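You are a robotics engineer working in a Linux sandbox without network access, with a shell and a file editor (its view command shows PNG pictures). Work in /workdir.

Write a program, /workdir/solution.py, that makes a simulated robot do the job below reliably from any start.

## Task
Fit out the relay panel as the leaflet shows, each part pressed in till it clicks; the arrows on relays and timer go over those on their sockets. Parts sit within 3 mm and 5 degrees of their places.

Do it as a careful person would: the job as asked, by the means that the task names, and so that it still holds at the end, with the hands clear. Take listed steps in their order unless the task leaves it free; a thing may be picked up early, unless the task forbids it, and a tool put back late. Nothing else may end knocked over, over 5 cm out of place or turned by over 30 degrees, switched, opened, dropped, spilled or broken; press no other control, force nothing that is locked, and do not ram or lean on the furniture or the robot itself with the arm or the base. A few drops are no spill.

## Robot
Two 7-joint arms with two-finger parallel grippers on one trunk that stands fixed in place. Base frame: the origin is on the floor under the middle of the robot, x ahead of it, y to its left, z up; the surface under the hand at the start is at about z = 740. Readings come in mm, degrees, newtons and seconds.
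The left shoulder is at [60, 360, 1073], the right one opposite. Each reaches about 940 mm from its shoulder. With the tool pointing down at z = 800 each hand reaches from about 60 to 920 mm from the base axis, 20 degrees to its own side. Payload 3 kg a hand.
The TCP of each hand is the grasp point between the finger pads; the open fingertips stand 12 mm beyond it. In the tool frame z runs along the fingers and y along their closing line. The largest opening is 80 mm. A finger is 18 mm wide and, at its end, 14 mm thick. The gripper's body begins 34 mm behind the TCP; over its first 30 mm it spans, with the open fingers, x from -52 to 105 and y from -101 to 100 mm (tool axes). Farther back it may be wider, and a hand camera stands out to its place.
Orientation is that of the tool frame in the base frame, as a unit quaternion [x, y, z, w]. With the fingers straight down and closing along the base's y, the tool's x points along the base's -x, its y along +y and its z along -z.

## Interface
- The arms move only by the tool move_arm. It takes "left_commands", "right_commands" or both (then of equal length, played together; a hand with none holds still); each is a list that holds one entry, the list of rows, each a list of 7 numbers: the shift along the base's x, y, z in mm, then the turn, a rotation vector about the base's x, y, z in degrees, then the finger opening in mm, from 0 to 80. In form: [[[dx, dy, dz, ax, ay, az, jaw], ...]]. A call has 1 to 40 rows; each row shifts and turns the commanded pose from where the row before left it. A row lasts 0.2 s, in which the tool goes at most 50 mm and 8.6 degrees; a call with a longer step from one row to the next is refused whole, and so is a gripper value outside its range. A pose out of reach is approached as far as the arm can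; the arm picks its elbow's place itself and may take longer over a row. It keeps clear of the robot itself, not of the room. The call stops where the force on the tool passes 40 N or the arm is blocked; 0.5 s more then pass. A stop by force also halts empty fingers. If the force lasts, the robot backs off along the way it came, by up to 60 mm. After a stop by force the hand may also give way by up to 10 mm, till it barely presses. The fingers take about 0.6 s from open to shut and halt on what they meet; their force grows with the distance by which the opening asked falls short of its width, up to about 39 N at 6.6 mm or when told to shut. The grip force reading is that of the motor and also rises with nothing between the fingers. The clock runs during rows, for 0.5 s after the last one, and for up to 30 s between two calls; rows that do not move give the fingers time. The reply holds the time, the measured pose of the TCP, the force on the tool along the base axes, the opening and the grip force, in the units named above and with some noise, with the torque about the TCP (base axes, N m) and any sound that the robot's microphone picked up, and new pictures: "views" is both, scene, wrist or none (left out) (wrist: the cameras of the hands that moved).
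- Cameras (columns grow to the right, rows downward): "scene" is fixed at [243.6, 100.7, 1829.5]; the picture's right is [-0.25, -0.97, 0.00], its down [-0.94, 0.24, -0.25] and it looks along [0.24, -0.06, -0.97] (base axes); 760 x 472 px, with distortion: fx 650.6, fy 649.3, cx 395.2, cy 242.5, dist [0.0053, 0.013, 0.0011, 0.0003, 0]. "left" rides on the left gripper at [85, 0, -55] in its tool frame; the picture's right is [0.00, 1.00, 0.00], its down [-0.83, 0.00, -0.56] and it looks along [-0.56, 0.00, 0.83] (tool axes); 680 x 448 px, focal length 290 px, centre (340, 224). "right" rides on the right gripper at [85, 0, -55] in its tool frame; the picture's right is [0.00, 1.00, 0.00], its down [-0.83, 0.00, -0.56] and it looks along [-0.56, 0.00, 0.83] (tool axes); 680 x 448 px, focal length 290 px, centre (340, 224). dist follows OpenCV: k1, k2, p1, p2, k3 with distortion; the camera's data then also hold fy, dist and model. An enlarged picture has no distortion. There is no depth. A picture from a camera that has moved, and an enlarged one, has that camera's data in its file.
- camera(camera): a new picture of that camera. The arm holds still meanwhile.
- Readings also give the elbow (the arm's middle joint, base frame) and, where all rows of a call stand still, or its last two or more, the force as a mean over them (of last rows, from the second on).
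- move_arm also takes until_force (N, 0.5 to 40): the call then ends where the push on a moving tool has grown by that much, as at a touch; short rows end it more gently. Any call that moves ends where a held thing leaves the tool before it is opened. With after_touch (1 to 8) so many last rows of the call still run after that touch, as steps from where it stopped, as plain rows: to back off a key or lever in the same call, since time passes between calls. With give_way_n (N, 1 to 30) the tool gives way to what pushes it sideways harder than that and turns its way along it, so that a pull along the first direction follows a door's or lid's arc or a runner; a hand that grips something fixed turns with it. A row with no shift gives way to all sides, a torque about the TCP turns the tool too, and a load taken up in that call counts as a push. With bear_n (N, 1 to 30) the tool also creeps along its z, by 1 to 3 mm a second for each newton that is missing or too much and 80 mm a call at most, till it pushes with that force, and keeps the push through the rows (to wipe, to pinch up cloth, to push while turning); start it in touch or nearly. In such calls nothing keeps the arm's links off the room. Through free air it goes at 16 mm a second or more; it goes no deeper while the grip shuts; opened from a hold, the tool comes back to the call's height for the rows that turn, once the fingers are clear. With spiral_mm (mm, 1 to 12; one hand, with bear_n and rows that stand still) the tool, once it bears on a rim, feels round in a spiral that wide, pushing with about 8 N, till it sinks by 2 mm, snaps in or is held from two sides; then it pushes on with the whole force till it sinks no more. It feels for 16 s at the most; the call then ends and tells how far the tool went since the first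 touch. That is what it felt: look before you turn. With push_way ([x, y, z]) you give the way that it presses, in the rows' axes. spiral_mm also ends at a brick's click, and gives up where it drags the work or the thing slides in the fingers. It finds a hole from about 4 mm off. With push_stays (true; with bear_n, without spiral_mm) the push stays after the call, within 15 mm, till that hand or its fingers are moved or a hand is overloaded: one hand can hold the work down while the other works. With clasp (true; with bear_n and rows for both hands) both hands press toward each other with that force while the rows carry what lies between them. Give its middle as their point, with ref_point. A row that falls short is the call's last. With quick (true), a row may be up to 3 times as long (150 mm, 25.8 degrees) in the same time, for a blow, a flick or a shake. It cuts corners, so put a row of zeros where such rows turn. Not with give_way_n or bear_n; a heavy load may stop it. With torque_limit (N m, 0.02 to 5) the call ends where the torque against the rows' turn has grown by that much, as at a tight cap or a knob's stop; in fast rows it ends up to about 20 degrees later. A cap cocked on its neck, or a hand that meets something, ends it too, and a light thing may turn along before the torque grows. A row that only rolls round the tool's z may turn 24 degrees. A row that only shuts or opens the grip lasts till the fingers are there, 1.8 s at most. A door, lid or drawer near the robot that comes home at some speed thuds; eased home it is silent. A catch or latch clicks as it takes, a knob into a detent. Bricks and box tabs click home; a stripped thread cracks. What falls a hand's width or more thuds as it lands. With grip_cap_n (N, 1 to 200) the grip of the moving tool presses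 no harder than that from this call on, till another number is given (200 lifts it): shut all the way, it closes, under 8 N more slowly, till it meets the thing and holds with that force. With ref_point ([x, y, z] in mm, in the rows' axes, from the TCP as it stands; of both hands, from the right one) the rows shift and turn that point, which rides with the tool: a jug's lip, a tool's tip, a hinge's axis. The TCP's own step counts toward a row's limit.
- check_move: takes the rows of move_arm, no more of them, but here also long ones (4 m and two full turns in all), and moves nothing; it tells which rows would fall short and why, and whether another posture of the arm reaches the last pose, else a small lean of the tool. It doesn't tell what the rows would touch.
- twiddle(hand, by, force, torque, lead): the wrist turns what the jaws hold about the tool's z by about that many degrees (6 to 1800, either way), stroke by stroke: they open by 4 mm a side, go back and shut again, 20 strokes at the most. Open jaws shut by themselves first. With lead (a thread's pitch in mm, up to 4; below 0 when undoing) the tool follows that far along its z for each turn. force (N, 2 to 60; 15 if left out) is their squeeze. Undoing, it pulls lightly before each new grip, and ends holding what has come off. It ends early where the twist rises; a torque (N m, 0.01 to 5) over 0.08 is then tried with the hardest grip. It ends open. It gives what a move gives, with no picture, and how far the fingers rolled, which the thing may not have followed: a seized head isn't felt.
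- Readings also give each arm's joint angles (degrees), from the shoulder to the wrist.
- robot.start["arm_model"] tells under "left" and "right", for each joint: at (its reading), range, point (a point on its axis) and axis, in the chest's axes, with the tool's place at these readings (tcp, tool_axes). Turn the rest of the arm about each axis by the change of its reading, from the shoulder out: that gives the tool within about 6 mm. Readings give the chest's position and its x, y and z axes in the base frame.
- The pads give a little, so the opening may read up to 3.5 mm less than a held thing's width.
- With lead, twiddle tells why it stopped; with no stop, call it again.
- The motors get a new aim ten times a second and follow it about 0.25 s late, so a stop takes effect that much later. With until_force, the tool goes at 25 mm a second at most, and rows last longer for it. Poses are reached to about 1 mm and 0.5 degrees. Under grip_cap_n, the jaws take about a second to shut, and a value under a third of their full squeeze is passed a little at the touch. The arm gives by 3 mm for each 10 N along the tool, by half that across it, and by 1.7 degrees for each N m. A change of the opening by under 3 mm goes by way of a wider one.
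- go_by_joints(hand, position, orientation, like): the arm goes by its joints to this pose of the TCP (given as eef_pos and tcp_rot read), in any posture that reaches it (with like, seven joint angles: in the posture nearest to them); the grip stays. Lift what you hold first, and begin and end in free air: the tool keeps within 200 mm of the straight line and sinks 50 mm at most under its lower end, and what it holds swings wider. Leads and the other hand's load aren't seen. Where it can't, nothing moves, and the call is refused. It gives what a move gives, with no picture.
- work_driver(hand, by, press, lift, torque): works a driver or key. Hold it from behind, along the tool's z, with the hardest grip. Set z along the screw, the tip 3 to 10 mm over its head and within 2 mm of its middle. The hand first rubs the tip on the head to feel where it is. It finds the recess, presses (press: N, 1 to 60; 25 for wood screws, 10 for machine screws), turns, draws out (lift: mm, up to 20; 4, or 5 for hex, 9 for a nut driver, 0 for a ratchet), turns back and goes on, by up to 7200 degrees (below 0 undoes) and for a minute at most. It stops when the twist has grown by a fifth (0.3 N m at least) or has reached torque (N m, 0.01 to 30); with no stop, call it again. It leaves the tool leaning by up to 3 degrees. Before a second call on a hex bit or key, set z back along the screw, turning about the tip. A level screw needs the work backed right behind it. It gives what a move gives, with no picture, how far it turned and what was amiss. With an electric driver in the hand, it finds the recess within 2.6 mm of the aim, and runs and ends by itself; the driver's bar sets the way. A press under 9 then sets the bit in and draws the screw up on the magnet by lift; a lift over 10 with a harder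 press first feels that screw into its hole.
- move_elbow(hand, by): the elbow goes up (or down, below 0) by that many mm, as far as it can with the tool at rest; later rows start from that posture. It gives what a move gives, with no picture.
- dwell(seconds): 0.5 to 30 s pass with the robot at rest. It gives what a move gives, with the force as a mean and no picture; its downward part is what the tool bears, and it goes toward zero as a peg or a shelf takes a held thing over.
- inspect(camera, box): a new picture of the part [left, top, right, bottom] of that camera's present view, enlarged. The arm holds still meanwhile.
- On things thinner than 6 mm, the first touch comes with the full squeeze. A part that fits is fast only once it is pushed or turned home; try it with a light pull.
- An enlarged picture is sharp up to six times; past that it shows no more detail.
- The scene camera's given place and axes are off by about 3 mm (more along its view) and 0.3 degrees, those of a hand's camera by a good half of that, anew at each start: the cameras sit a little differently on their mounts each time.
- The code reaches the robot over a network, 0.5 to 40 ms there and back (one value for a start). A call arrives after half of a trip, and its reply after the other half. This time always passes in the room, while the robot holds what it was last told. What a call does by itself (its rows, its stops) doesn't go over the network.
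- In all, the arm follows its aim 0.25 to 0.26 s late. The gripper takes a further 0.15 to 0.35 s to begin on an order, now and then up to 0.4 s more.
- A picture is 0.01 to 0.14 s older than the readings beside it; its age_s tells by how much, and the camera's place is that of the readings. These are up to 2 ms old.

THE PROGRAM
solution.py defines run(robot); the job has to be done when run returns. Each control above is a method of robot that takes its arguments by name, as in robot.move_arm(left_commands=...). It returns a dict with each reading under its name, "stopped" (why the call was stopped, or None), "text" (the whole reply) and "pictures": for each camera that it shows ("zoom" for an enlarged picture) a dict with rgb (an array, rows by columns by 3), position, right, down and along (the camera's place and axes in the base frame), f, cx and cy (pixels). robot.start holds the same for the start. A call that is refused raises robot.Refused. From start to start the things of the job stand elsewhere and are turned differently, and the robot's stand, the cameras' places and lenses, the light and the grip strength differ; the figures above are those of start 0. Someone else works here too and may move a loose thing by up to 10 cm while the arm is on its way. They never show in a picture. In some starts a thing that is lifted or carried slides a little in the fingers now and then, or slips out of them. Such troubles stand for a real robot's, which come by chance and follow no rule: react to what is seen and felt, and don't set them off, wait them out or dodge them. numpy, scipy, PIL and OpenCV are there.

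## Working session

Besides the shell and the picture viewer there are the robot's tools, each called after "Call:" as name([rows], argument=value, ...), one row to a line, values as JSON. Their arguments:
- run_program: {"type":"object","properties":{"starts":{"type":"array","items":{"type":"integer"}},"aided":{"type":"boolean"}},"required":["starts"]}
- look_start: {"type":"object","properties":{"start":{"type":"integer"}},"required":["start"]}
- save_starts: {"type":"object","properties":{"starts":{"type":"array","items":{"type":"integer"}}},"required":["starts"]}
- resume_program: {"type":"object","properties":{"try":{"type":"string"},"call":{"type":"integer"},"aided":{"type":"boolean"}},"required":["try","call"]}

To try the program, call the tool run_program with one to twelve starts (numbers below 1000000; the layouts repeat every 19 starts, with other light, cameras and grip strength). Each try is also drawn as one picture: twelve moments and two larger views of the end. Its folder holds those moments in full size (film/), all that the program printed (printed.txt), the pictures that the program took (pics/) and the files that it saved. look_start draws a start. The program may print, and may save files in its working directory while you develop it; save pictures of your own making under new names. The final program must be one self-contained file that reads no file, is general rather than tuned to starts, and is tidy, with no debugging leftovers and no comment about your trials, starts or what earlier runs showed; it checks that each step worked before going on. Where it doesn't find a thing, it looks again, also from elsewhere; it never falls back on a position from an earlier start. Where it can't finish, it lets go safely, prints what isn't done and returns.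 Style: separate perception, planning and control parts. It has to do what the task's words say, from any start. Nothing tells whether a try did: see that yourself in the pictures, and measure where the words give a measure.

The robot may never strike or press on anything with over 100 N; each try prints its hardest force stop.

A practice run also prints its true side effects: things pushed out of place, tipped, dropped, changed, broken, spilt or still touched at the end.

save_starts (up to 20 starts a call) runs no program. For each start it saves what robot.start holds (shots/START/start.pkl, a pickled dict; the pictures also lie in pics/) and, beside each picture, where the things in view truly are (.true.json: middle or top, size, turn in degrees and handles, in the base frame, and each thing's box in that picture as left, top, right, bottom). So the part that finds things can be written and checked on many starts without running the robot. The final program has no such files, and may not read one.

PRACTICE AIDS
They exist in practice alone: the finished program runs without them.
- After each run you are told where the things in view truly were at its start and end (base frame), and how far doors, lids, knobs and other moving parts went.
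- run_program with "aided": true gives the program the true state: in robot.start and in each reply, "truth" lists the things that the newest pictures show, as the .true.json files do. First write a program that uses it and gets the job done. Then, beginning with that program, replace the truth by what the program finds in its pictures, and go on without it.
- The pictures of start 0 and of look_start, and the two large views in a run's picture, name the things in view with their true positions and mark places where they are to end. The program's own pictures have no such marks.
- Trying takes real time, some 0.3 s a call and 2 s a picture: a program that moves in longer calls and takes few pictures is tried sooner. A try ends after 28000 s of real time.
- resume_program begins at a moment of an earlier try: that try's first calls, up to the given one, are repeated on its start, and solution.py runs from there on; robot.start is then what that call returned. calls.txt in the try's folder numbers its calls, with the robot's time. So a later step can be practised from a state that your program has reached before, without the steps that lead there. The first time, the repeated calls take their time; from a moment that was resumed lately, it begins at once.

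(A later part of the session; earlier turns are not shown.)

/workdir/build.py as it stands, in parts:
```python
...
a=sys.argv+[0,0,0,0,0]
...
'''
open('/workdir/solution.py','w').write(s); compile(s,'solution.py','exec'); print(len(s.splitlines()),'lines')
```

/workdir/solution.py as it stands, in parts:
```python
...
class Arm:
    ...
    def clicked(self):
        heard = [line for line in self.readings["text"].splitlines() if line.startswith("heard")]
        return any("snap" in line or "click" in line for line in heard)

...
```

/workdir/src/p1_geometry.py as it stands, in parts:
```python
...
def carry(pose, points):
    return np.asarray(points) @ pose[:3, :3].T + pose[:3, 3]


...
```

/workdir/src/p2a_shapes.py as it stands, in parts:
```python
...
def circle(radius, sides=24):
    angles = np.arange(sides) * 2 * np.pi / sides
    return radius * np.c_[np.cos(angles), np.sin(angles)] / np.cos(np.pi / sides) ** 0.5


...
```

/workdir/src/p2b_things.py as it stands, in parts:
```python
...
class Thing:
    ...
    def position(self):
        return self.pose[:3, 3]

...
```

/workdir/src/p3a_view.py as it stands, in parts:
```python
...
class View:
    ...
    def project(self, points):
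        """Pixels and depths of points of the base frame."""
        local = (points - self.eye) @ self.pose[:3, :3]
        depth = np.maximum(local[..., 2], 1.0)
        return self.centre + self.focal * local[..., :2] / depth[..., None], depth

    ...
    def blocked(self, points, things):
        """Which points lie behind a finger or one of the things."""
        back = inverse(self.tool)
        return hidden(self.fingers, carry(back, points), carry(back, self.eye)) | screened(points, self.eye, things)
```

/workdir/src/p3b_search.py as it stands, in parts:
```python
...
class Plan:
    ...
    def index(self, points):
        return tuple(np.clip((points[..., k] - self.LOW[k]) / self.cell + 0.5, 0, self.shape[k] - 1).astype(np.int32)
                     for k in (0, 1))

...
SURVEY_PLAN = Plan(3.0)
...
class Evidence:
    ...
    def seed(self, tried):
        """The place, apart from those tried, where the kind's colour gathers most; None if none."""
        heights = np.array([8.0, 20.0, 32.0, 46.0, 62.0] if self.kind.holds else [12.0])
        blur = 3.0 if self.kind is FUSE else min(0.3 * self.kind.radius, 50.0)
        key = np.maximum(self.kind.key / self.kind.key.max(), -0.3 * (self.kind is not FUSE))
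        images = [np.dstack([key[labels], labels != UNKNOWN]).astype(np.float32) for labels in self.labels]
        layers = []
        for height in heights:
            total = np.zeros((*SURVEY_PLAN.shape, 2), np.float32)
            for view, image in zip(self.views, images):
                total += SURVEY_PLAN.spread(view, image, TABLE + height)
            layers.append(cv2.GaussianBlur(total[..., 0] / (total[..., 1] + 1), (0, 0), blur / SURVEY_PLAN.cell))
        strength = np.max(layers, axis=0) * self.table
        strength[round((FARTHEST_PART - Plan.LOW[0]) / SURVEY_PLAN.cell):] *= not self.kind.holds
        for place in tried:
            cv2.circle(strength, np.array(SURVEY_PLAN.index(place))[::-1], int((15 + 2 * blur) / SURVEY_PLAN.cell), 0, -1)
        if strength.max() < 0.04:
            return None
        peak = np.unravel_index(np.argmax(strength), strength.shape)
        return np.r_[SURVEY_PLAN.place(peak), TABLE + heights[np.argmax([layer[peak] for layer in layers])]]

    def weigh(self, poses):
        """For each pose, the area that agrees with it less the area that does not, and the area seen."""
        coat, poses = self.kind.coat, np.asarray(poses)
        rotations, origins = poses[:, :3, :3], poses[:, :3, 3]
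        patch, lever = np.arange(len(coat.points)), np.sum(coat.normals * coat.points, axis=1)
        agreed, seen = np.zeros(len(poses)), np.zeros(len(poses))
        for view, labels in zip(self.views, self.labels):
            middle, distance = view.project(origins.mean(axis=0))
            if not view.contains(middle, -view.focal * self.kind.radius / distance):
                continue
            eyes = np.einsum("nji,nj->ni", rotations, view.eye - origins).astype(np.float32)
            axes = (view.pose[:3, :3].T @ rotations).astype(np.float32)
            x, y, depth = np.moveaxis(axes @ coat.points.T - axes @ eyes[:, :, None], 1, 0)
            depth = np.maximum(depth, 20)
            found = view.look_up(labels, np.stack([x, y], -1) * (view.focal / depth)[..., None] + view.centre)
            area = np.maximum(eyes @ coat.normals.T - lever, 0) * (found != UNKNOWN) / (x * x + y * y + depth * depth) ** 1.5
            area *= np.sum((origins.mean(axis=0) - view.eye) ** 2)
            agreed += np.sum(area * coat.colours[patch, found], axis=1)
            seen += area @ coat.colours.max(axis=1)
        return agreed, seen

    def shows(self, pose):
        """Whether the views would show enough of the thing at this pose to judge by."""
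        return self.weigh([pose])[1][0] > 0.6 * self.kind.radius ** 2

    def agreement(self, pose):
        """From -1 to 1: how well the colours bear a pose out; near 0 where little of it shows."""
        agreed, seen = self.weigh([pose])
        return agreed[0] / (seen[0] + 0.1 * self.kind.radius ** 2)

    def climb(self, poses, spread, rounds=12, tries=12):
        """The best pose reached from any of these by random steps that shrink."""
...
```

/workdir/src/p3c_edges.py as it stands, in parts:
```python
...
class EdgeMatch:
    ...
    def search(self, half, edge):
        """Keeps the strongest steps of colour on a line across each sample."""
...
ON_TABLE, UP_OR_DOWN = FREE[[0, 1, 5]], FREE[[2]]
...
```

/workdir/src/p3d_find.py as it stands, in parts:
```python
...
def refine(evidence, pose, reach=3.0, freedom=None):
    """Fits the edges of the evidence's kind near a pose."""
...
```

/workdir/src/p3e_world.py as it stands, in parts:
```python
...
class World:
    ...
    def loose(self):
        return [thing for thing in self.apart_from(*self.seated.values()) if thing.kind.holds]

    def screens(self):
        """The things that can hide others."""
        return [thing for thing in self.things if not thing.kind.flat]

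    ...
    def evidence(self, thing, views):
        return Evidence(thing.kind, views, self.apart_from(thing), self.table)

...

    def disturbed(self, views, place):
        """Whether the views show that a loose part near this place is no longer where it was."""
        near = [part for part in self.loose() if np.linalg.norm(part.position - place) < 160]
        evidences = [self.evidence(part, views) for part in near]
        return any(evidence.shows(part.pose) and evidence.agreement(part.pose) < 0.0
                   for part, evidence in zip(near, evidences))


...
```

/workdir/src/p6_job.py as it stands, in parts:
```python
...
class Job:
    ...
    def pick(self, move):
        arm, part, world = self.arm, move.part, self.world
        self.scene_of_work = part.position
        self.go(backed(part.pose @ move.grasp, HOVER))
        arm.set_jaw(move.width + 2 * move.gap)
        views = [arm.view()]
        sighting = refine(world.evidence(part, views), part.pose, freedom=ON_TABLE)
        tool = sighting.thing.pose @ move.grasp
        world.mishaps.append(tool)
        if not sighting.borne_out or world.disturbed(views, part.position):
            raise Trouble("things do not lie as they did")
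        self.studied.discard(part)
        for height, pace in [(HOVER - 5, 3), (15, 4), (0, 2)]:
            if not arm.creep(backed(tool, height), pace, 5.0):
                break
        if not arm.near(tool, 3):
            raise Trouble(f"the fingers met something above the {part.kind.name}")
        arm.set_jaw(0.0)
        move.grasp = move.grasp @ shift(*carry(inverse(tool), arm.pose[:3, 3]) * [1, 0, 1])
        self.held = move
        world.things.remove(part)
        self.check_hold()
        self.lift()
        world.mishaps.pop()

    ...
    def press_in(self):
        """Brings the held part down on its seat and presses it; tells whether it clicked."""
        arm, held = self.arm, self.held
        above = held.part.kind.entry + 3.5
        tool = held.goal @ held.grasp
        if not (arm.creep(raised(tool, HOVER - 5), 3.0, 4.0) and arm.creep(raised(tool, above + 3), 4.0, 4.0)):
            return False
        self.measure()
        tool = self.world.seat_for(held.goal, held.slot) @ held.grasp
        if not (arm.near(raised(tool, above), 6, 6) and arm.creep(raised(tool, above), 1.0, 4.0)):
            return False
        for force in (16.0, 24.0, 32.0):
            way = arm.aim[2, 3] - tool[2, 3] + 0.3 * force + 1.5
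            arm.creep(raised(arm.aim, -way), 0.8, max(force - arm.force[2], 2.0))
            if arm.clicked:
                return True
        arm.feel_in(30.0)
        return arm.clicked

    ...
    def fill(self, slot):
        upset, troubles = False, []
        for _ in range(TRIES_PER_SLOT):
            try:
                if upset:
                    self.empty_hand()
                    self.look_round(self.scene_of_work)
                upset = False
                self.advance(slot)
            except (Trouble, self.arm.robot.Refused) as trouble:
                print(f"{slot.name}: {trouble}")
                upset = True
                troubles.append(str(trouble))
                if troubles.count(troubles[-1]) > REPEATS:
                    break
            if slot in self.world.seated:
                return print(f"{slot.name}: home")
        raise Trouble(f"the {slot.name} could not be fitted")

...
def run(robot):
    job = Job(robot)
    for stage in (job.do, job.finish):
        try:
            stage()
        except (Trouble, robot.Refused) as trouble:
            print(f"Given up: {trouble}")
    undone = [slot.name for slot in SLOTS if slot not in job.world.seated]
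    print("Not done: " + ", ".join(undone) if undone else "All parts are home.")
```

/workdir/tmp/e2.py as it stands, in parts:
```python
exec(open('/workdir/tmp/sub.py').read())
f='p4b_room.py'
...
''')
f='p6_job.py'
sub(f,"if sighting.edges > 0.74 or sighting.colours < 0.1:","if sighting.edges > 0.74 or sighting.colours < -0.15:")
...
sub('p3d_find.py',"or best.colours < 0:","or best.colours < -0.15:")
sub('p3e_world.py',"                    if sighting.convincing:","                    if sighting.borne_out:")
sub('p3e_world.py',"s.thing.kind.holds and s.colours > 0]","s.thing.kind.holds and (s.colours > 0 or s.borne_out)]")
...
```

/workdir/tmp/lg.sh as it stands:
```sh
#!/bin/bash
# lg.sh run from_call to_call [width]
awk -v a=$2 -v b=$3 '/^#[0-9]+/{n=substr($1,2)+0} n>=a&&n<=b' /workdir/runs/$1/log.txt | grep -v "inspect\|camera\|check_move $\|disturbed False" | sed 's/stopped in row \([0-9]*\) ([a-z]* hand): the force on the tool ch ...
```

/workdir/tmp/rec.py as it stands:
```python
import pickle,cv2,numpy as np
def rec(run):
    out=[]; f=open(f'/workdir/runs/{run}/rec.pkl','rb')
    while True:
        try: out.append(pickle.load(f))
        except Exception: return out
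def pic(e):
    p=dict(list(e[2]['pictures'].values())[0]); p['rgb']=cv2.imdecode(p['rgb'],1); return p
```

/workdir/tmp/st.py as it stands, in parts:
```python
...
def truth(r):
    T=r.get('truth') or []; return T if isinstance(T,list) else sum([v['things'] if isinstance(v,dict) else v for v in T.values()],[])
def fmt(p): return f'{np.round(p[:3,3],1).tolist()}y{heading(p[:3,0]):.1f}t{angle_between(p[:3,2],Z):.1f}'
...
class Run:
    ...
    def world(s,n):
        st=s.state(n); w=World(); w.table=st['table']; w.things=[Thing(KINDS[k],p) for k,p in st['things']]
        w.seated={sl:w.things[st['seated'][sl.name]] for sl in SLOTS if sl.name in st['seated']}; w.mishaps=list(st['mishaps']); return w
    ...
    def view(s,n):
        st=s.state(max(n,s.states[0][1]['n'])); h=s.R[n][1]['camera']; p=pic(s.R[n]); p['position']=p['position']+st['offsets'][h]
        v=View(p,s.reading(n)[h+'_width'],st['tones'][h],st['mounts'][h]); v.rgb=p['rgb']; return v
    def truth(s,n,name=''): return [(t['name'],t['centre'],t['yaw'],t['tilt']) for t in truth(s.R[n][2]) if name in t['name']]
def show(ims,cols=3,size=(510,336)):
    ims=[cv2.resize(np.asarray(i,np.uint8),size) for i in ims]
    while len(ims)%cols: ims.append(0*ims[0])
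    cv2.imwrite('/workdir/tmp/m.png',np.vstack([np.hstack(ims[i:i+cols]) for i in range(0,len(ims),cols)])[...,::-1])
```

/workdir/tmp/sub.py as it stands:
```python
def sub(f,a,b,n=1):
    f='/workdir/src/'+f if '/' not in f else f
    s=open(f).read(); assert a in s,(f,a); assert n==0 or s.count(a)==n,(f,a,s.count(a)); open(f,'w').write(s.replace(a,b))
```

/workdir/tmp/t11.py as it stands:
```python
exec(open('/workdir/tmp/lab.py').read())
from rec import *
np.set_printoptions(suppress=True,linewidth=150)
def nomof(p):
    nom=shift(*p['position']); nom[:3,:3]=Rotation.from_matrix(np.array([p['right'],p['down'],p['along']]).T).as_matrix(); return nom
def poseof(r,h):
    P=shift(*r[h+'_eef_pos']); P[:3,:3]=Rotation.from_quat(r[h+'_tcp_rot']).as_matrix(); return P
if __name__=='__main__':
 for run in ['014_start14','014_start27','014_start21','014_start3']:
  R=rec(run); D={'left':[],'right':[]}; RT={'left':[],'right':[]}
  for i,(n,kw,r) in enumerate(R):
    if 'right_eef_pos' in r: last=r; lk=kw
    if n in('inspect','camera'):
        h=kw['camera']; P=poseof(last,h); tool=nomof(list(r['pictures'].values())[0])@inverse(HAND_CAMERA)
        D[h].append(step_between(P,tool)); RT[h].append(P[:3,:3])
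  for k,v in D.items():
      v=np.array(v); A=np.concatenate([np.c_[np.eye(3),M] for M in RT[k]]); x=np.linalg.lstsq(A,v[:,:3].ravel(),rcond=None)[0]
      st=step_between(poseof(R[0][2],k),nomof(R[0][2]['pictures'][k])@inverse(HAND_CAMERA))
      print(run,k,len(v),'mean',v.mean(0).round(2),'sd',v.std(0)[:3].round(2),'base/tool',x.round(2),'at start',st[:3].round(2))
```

```bash
cd /workdir; cat tmp/st.py; cat tmp/mont.py; grep -c "disturbed True" runs/02[2-4]*/log.txt | grep -v ":0"; sh tmp/lg.sh 024_start98 505 545 900 | grep -E "update|hover|disturbed"
```

```text
exec(open('/workdir/tmp/t11.py').read().rsplit('if __name__',1)[0])
KINDS={k.name:k for k in KN.values()}
def truth(r):
    T=r.get('truth') or []; return T if isinstance(T,list) else sum([v['things'] if isinstance(v,dict) else v for v in T.values()],[])
def fmt(p): return f'{np.round(p[:3,3],1).tolist()}y{heading(p[:3,0]):.1f}t{angle_between(p[:3,2],Z):.1f}'
def fs(s): return f'{s.thing.kind.name}@{fmt(s.thing.pose)} c{s.colours:.2f} e{s.edges:.2f}'
class Run:
    def __init__(s,run):
        s.R=rec(run); s.states=[]; f=open(f'/workdir/runs/{run}/states.pkl','rb')
        while True:
            try: s.states.append(pickle.load(f))
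            except Exception: break
    def state(s,n): return [st for _,st in s.states if st['n']<=n][-1]
    def world(s,n):
        st=s.state(n); w=World(); w.table=st['table']; w.things=[Thing(KINDS[k],p) for k,p in st['things']]
        w.seated={sl:w.things[st['seated'][sl.name]] for sl in SLOTS if sl.name in st['seated']}; w.mishaps=list(st['mishaps']); return w
    def reaches(s,n):
        r={h:Reach(h,s.R[0][2]['chest position']) for h in('left','right')}; r['right'].wall=s.state(n)['table'][:,1].min(); return r
    def reading(s,n): return [e[2] for e in s.R[:n+1] if 'left_width' in e[2]][-1]
    def view(s,n):
        st=s.state(max(n,s.states[0][1]['n'])); h=s.R[n][1]['camera']; p=pic(s.R[n]); p['position']=p['position']+st['offsets'][h]
        v=View(p,s.reading(n)[h+'_width'],st['tones'][h],st['mounts'][h]); v.rgb=p['rgb']; return v
    def truth(s,n,name=''): return [(t['name'],t['centre'],t['yaw'],t['tilt']) for t in truth(s.R[n][2]) if name in t['name']]
def show(ims,cols=3,size=(510,336)):
    ims=[cv2.resize(np.asarray(i,np.uint8),size) for i in ims]
    while len(ims)%cols: ims.append(0*ims[0])
    cv2.imwrite('/workdir/tmp/m.png',np.vstack([np.hstack(ims[i:i+cols]) for i in range(0,len(ims),cols)])[...,::-1])
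import sys; sys.path.insert(0,'/workdir/tmp')
from rec import *
R=rec(sys.argv[1]); ims=[]
for n in map(int,sys.argv[2:]):
    im=pic(R[n])['rgb'].copy(); cv2.putText(im,str(n),(5,25),0,0.8,(255,255,0),2); ims.append(cv2.resize(im,(510,336)))
while len(ims)%3: ims.append(0*ims[0])
cv2.imwrite('/workdir/tmp/m.png',np.vstack([np.hstack(ims[i:i+3]) for i in range(0,len(ims),3)])[...,::-1])
runs/022_start69/log.txt:2
runs/022_start74/log.txt:1
runs/022_start85/log.txt:1
runs/024_start98/log.txt:3
< hover S(relay@[484.7, -117.8, 755.7]y-109.1t90.0 c0.53 e0.85) from [484.9, -116.2, 755.7]y71.2t90.0
< disturbed True  [0.1s]
< update None leaflet@[869.2, 34.3, 740.0]y-85.7t0.0 | panel@[607.0, -60.8, 740.0]y-90.9t0.0 | fuse board@[597.3, 249.2, 740.0]y-84.0t0.0 | relay board@[536.8, -365.8, 740.0]y-81.9t0.0 | timer@[735.3, -262.8, 772.3]y136.7t0.0 | green plug@[417.7, -147.6, 758.4]y25.5t160.6 | orange plug@[474.4, -210.1, 753.9]y134.4t2.8 | fuse@[608.5, 35.2, 773.0]y-90.9t0.0 | relay@[485.1, -116.8, 756.9]y-125.1t90.0 | fuse@[641.5, 34.7, 773.0]y-90.9t0.0 | fuse@[575.5, 35.7, 773.0]y89.1t0.0 | fuse cover@[608.5, 35.2, 779.3]y-90.9t0.0 | relay@[641.1, -51.3, 787.0]y-90.9t0.0 | relay@[640.1, -115.3, 787.0]y-90.9t0.0 [1.6s]
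```

```bash
cd /workdir; cat > tmp/d1.py <<'E'
exec(open('/workdir/tmp/st.py').read())
import re
ims=[]
for run in ['024_start98','022_start69','022_start74','022_start85']:
    L=open(f'/workdir/runs/{run}/log.txt').read().split('\n'); R=Run(run); n=0
    for l in L:
        m=re.match(r'#(\d+)',l)
        if m: n=int(m.group(1))
        if l.startswith('> pick'): place=np.array(eval(re.search(r'@(\[.*?\])',l).group(1)))
        if l.startswith('< disturbed True'):
            w=R.world(n); v=R.view(n); im=v.rgb.copy()
            for part in w.loose():
                if np.linalg.norm(part.position-place)<160:
                    ev=w.evidence(part,[v])
                    if ev.shows(part.pose) and ev.agreement(part.pose)<0:
                        print(run,n,part.kind.name,fmt(part.pose),round(ev.agreement(part.pose),2),[t for t in R.truth(n) if np.linalg.norm(np.array(t[1])-part.position)<60])
                        for p in v.project(carry(part.pose,part.kind.corners))[0]: cv2.circle(im,tuple(np.rint(p).astype(int)),3,(255,0,255),-1)
            ims.append(im)
show(ims[:6])
E
OMP_NUM_THREADS=1 python3 tmp/d1.py
```

```text
024_start98 95 fuse [564.4, 177.3, 754.8]y-45.9t0.0 -0.06 [('cartridge fuse', [564.0, 175.0, 757.0], -46.0, 45)]
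024_start98 509 orange plug [474.2, -209.1, 754.4]y134.2t0.0 -0.13 [('orange terminal plug', [474.0, -209.0, 754.0], 135.0, 0)]
024_start98 546 orange plug [474.4, -210.1, 753.9]y134.4t2.8 -0.26 [('orange terminal plug', [474.0, -209.0, 754.0], 135.0, 0)]
022_start69 97 fuse [388.2, 182.1, 740.3]y-47.3t0.0 -0.06 [('cartridge fuse', [390.0, 181.0, 747.0], -47.0, 0)]
022_start69 175 fuse [333.2, 98.6, 738.9]y-40.1t0.0 -0.27 [('cartridge fuse', [331.0, 98.0, 747.0], 140.0, 0)]
022_start74 189 fuse [487.0, 387.4, 749.4]y80.8t13.0 -0.05 [('cartridge fuse', [484.0, 389.0, 753.0], 81.0, 14)]
022_start85 108 fuse cover [598.2, 443.5, 771.3]y37.0t6.7 -0.62 []
```

View /workdir/tmp/m.png

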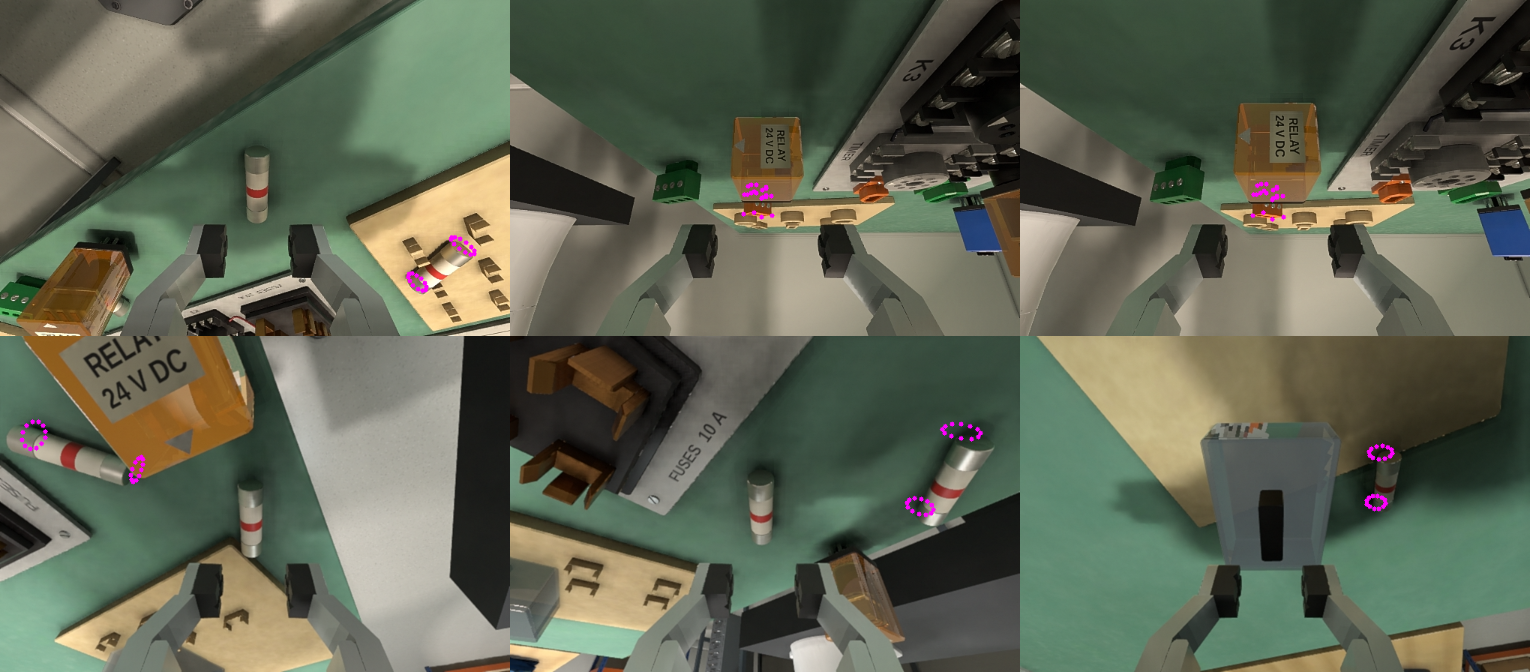

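```bash
cd /workdir; python3 - <<'E'
exec(open('tmp/sub.py').read())
sub('p3e_world.py','''    def disturbed(self, views, place):
        """Whether the views show that a loose part near this place is no longer where it was."""
        near = [part for part in self.loose() if np.linalg.norm(part.position - place) < 160]
        evidences = [self.evidence(part, views) for part in near]
        return any(evidence.shows(part.pose) and evidence.agreement(part.pose) < 0.0
                   for part, evidence in zip(near, evidences))
''','''    def disturbed(self, view, place):
        """Whether a view shows that a loose part near this place is no longer where it was."""
        def gone(part):
            evidence = self.evidence(part, [view])
            covered = view.blocked(part.position[None], [t for t in self.screens() if t is not part])[0]
            return (not covered and evidence.shows(part.pose) and evidence.agreement(part.pose) < 0.0
                    and evidence.agreement(evidence.climb([part.pose] * 3, [2, 2, 2, 0, 0, 3], 8)) < 0.15)

        return any(gone(part) for part in self.loose() if np.linalg.norm(part.position - place) < 160)
''')
sub('p6_job.py','''        views = [arm.view()]
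        sighting = refine(world.evidence(part, views), part.pose, freedom=ON_TABLE)''','''        view = arm.view()
        sighting = refine(world.evidence(part, [view]), part.pose, freedom=ON_TABLE)''')
sub('p6_job.py','world.disturbed(views, part.position)','world.disturbed(view, part.position)')
sub('p6_job.py','''        for force in (16.0, 24.0, 32.0):''','''        for force in (16.0, 24.0):''')
sub('p3b_search.py','''            cv2.circle(strength, np.array(SURVEY_PLAN.index(place))[::-1], int((15 + 2 * blur) / SURVEY_PLAN.cell), 0, -1)''',
'''            cell = np.array(SURVEY_PLAN.index(place))[::-1]
            cv2.circle(strength, cell, int((15 + 2 * blur) / SURVEY_PLAN.cell), 0, -1)''')
sub('p3b_search.py','''            area = np.maximum(eyes @ coat.normals.T - lever, 0) * (found != UNKNOWN) / (x * x + y * y + depth * depth) ** 1.5
            area *= np.sum((origins.mean(axis=0) - view.eye) ** 2)''','''            area = np.maximum(eyes @ coat.normals.T - lever, 0) * (found != UNKNOWN)
            area *= np.sum((origins.mean(axis=0) - view.eye) ** 2) / (x * x + y * y + depth * depth) ** 1.5''')
E
python3 build.py dev 0 0; head -5 tmp/t11.py; cat > tmp/d2.py <<'E'
exec(open('/workdir/tmp/st.py').read())
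import re
for run in ['024_start98','022_start69','022_start74','022_start85']:
    L=open(f'/workdir/runs/{run}/log.txt').read().split('\n'); R=Run(run); n=0; res=[]
    for l in L:
        m=re.match(r'#(\d+)',l)
        if m: n=int(m.group(1))
        if l.startswith('> pick'): place=np.array(eval(re.search(r'@(\[.*?\])',l).group(1)))
        if l.startswith('< disturbed'):
            w=R.world(n); res.append((n,'True' in l,bool(w.disturbed(R.view(n),place))))
    print(run,len(res),[r for r in res if r[1] or r[2]])
E
OMP_NUM_THREADS=1 python3 tmp/d2.py
```

```text
2405 lines
exec(open('/workdir/tmp/lab.py').read())
from rec import *
np.set_printoptions(suppress=True,linewidth=150)
def nomof(p):
    nom=shift(*p['position']); nom[:3,:3]=Rotation.from_matrix(np.array([p['right'],p['down'],p['along']]).T).as_matrix(); return nom
024_start98 18 [(95, True, False), (509, True, False), (546, True, False)]
022_start69 14 [(97, True, False), (175, True, False)]
022_start74 12 [(189, True, False)]
022_start85 13 [(108, True, True)]
```

```bash
cd /workdir; python3 - <<'E'
exec(open('tmp/sub.py').read())
sub('p6_job.py','''            except (Trouble, self.arm.robot.Refused) as trouble:
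                print(f"{slot.name}: {trouble}")''','''            except (Trouble, ValueError, self.arm.robot.Refused) as trouble:
                print(f"{slot.name}: {trouble}")''')
sub('p6_job.py','''        except (Trouble, robot.Refused) as trouble:
            print(f"Given up: {trouble}")''','''        except Exception as trouble:  # whatever it is, the hands are still to let go and to withdraw
            print(f"Given up: {trouble}")''')
sub('p6_job.py','''        """Brings the held part down on its seat and presses it; tells whether it clicked."""''',
'''        """Presses the held part into its seat, feeling round if it stalls; tells whether it clicked."""''')
E
python3 build.py; python3 - <<'E'
import ast,re,collections
s=open('/workdir/solution.py').read(); t=ast.parse(s)
defs=set()
for n in ast.walk(t):
    if isinstance(n,(ast.FunctionDef,ast.ClassDef)): defs.add(n.name)
    if isinstance(n,ast.Name) and isinstance(n.ctx,ast.Store): defs.add(n.id)
    if isinstance(n,ast.Attribute) and isinstance(n.ctx,ast.Store): defs.add(n.attr)
    if isinstance(n,ast.arg): defs.add(n.arg)
    if isinstance(n,ast.alias): defs.add(n.asname or n.name)
uses=collections.Counter()
for n in ast.walk(t):
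    if isinstance(n,ast.Name) and isinstance(n.ctx,ast.Load): uses[n.id]+=1
    if isinstance(n,ast.Attribute) and isinstance(n.ctx,ast.Load): uses[n.attr]+=1
print('unused',[d for d in defs if not uses[d]])
for f in ast.walk(t):
    if isinstance(f,ast.FunctionDef):
        st={n.id for n in ast.walk(f) if isinstance(n,ast.Name) and isinstance(n.ctx,ast.Store)}|{a.arg for a in f.args.args}
        ld={n.id for n in ast.walk(f) if isinstance(n,ast.Name) and isinstance(n.ctx,ast.Load)}
        if st-ld-{'_'}: print(f.name,st-ld)
print([ (i+1,len(l)) for i,l in enumerate(s.split('\n')) if len(l)>120])
print([l.strip() for l in s.split('\n') if re.search(r'truth|open\(|pickle|start \d|trial|debug|time\.',l)])
for l in s.split('\n'):
    if '#' in l and '====' not in l and '-----' not in l: print(l[l.index('#'):])
E
```

```text
2275 lines
unused ['__post_init__', '_', '__init__']
[]
['trials = np.repeat(poses[:, None], tries, axis=1)', 'trials[..., :3, :3] = turns.reshape(-1, tries, 3, 3) @ trials[..., :3, :3]', 'trials[..., :3, 3] += steps[..., :3]', 'merits = self.weigh(trials.reshape(-1, 4, 4))[0].reshape(-1, tries)', 'poses = trials[order, merits[order].argmax(axis=1)]', 'In free air, where the hand ends up corrects the notion of its aim, a little each time.', '"""Brings the parts to their slots, one hand at a time."""']
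# Geometry
# Models: solids, their edges and their colours
# An edge is its start, its end, and the normals of the faces to its left and right.
# Models: the things of the job and the gripper
# the line along which they close
# where the pads may bear, the best first
# how far behind such a spot the TCP may be, the best first
# as it looks
# the colour to look for
# spacing of its coloured patches
# the room that it takes
# turns that keep its outline
# turns that change nothing
# the way from its first touch to its seat
# other things may lie on it
# the turns to try in a search
# beyond the TCP
# Perception: pictures
# Each hue as a stretch in the plane of log(red / green) and log(blue / green), less the mat's.
# Perception: rough poses from colours
# no hand could fetch one from beyond this x
# Perception: fine poses from edges
# Perception: finding things
# agreement of the colours
# support by the edges
# Perception: what is believed to lie where
# what might be parts that are lacking
# tool poses at which a pick went wrong
# Planning: what an arm can reach
# beyond it the elbow swings out
# its centre
# from the shoulder to there
# its direction
# the axis about which the wrist bends
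# the y of the wall at the table's right end
# a straight wrist swings the elbow out
# Planning: free room, routes and places to look from
# above any part that may have been moved into the way
# A wish for a view: the hand's yaw from the arm's line and its tilt, then how far the camera is
# behind, beside and above what it looks at.
# Planning: grasps and moves
# room on each side of a part, and its cost
# the part may turn any way as the fingers shut
# room on each side as the fingers come down
# the same as they let go
# by arm and grasp
# Planning: the next move
# Control
# out of the other arm's way
# what the arm was last told
# between where the readings and the pictures have the camera
# The job
# Where a hand stops to look over its half of the table: x, y outward, and its yaw outward.
# shut fingers that are no farther apart hold nothing
# of one and the same trouble
# the one at work
# the move whose part is in its hand
# the parts seen from close by since anything moved them
# where things may have changed last
# whatever it is, the hands are still to let go and to withdraw
```

```bash
cd /workdir; sed -i 's/\btrials\b/variants/g' src/p3b_search.py; python3 build.py; cp solution.py tmp/final_v1.py; md5sum solution.py
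```

```text
2275 lines
d1eb7926a8120ce622b590f0b19e2fc3  solution.py
```

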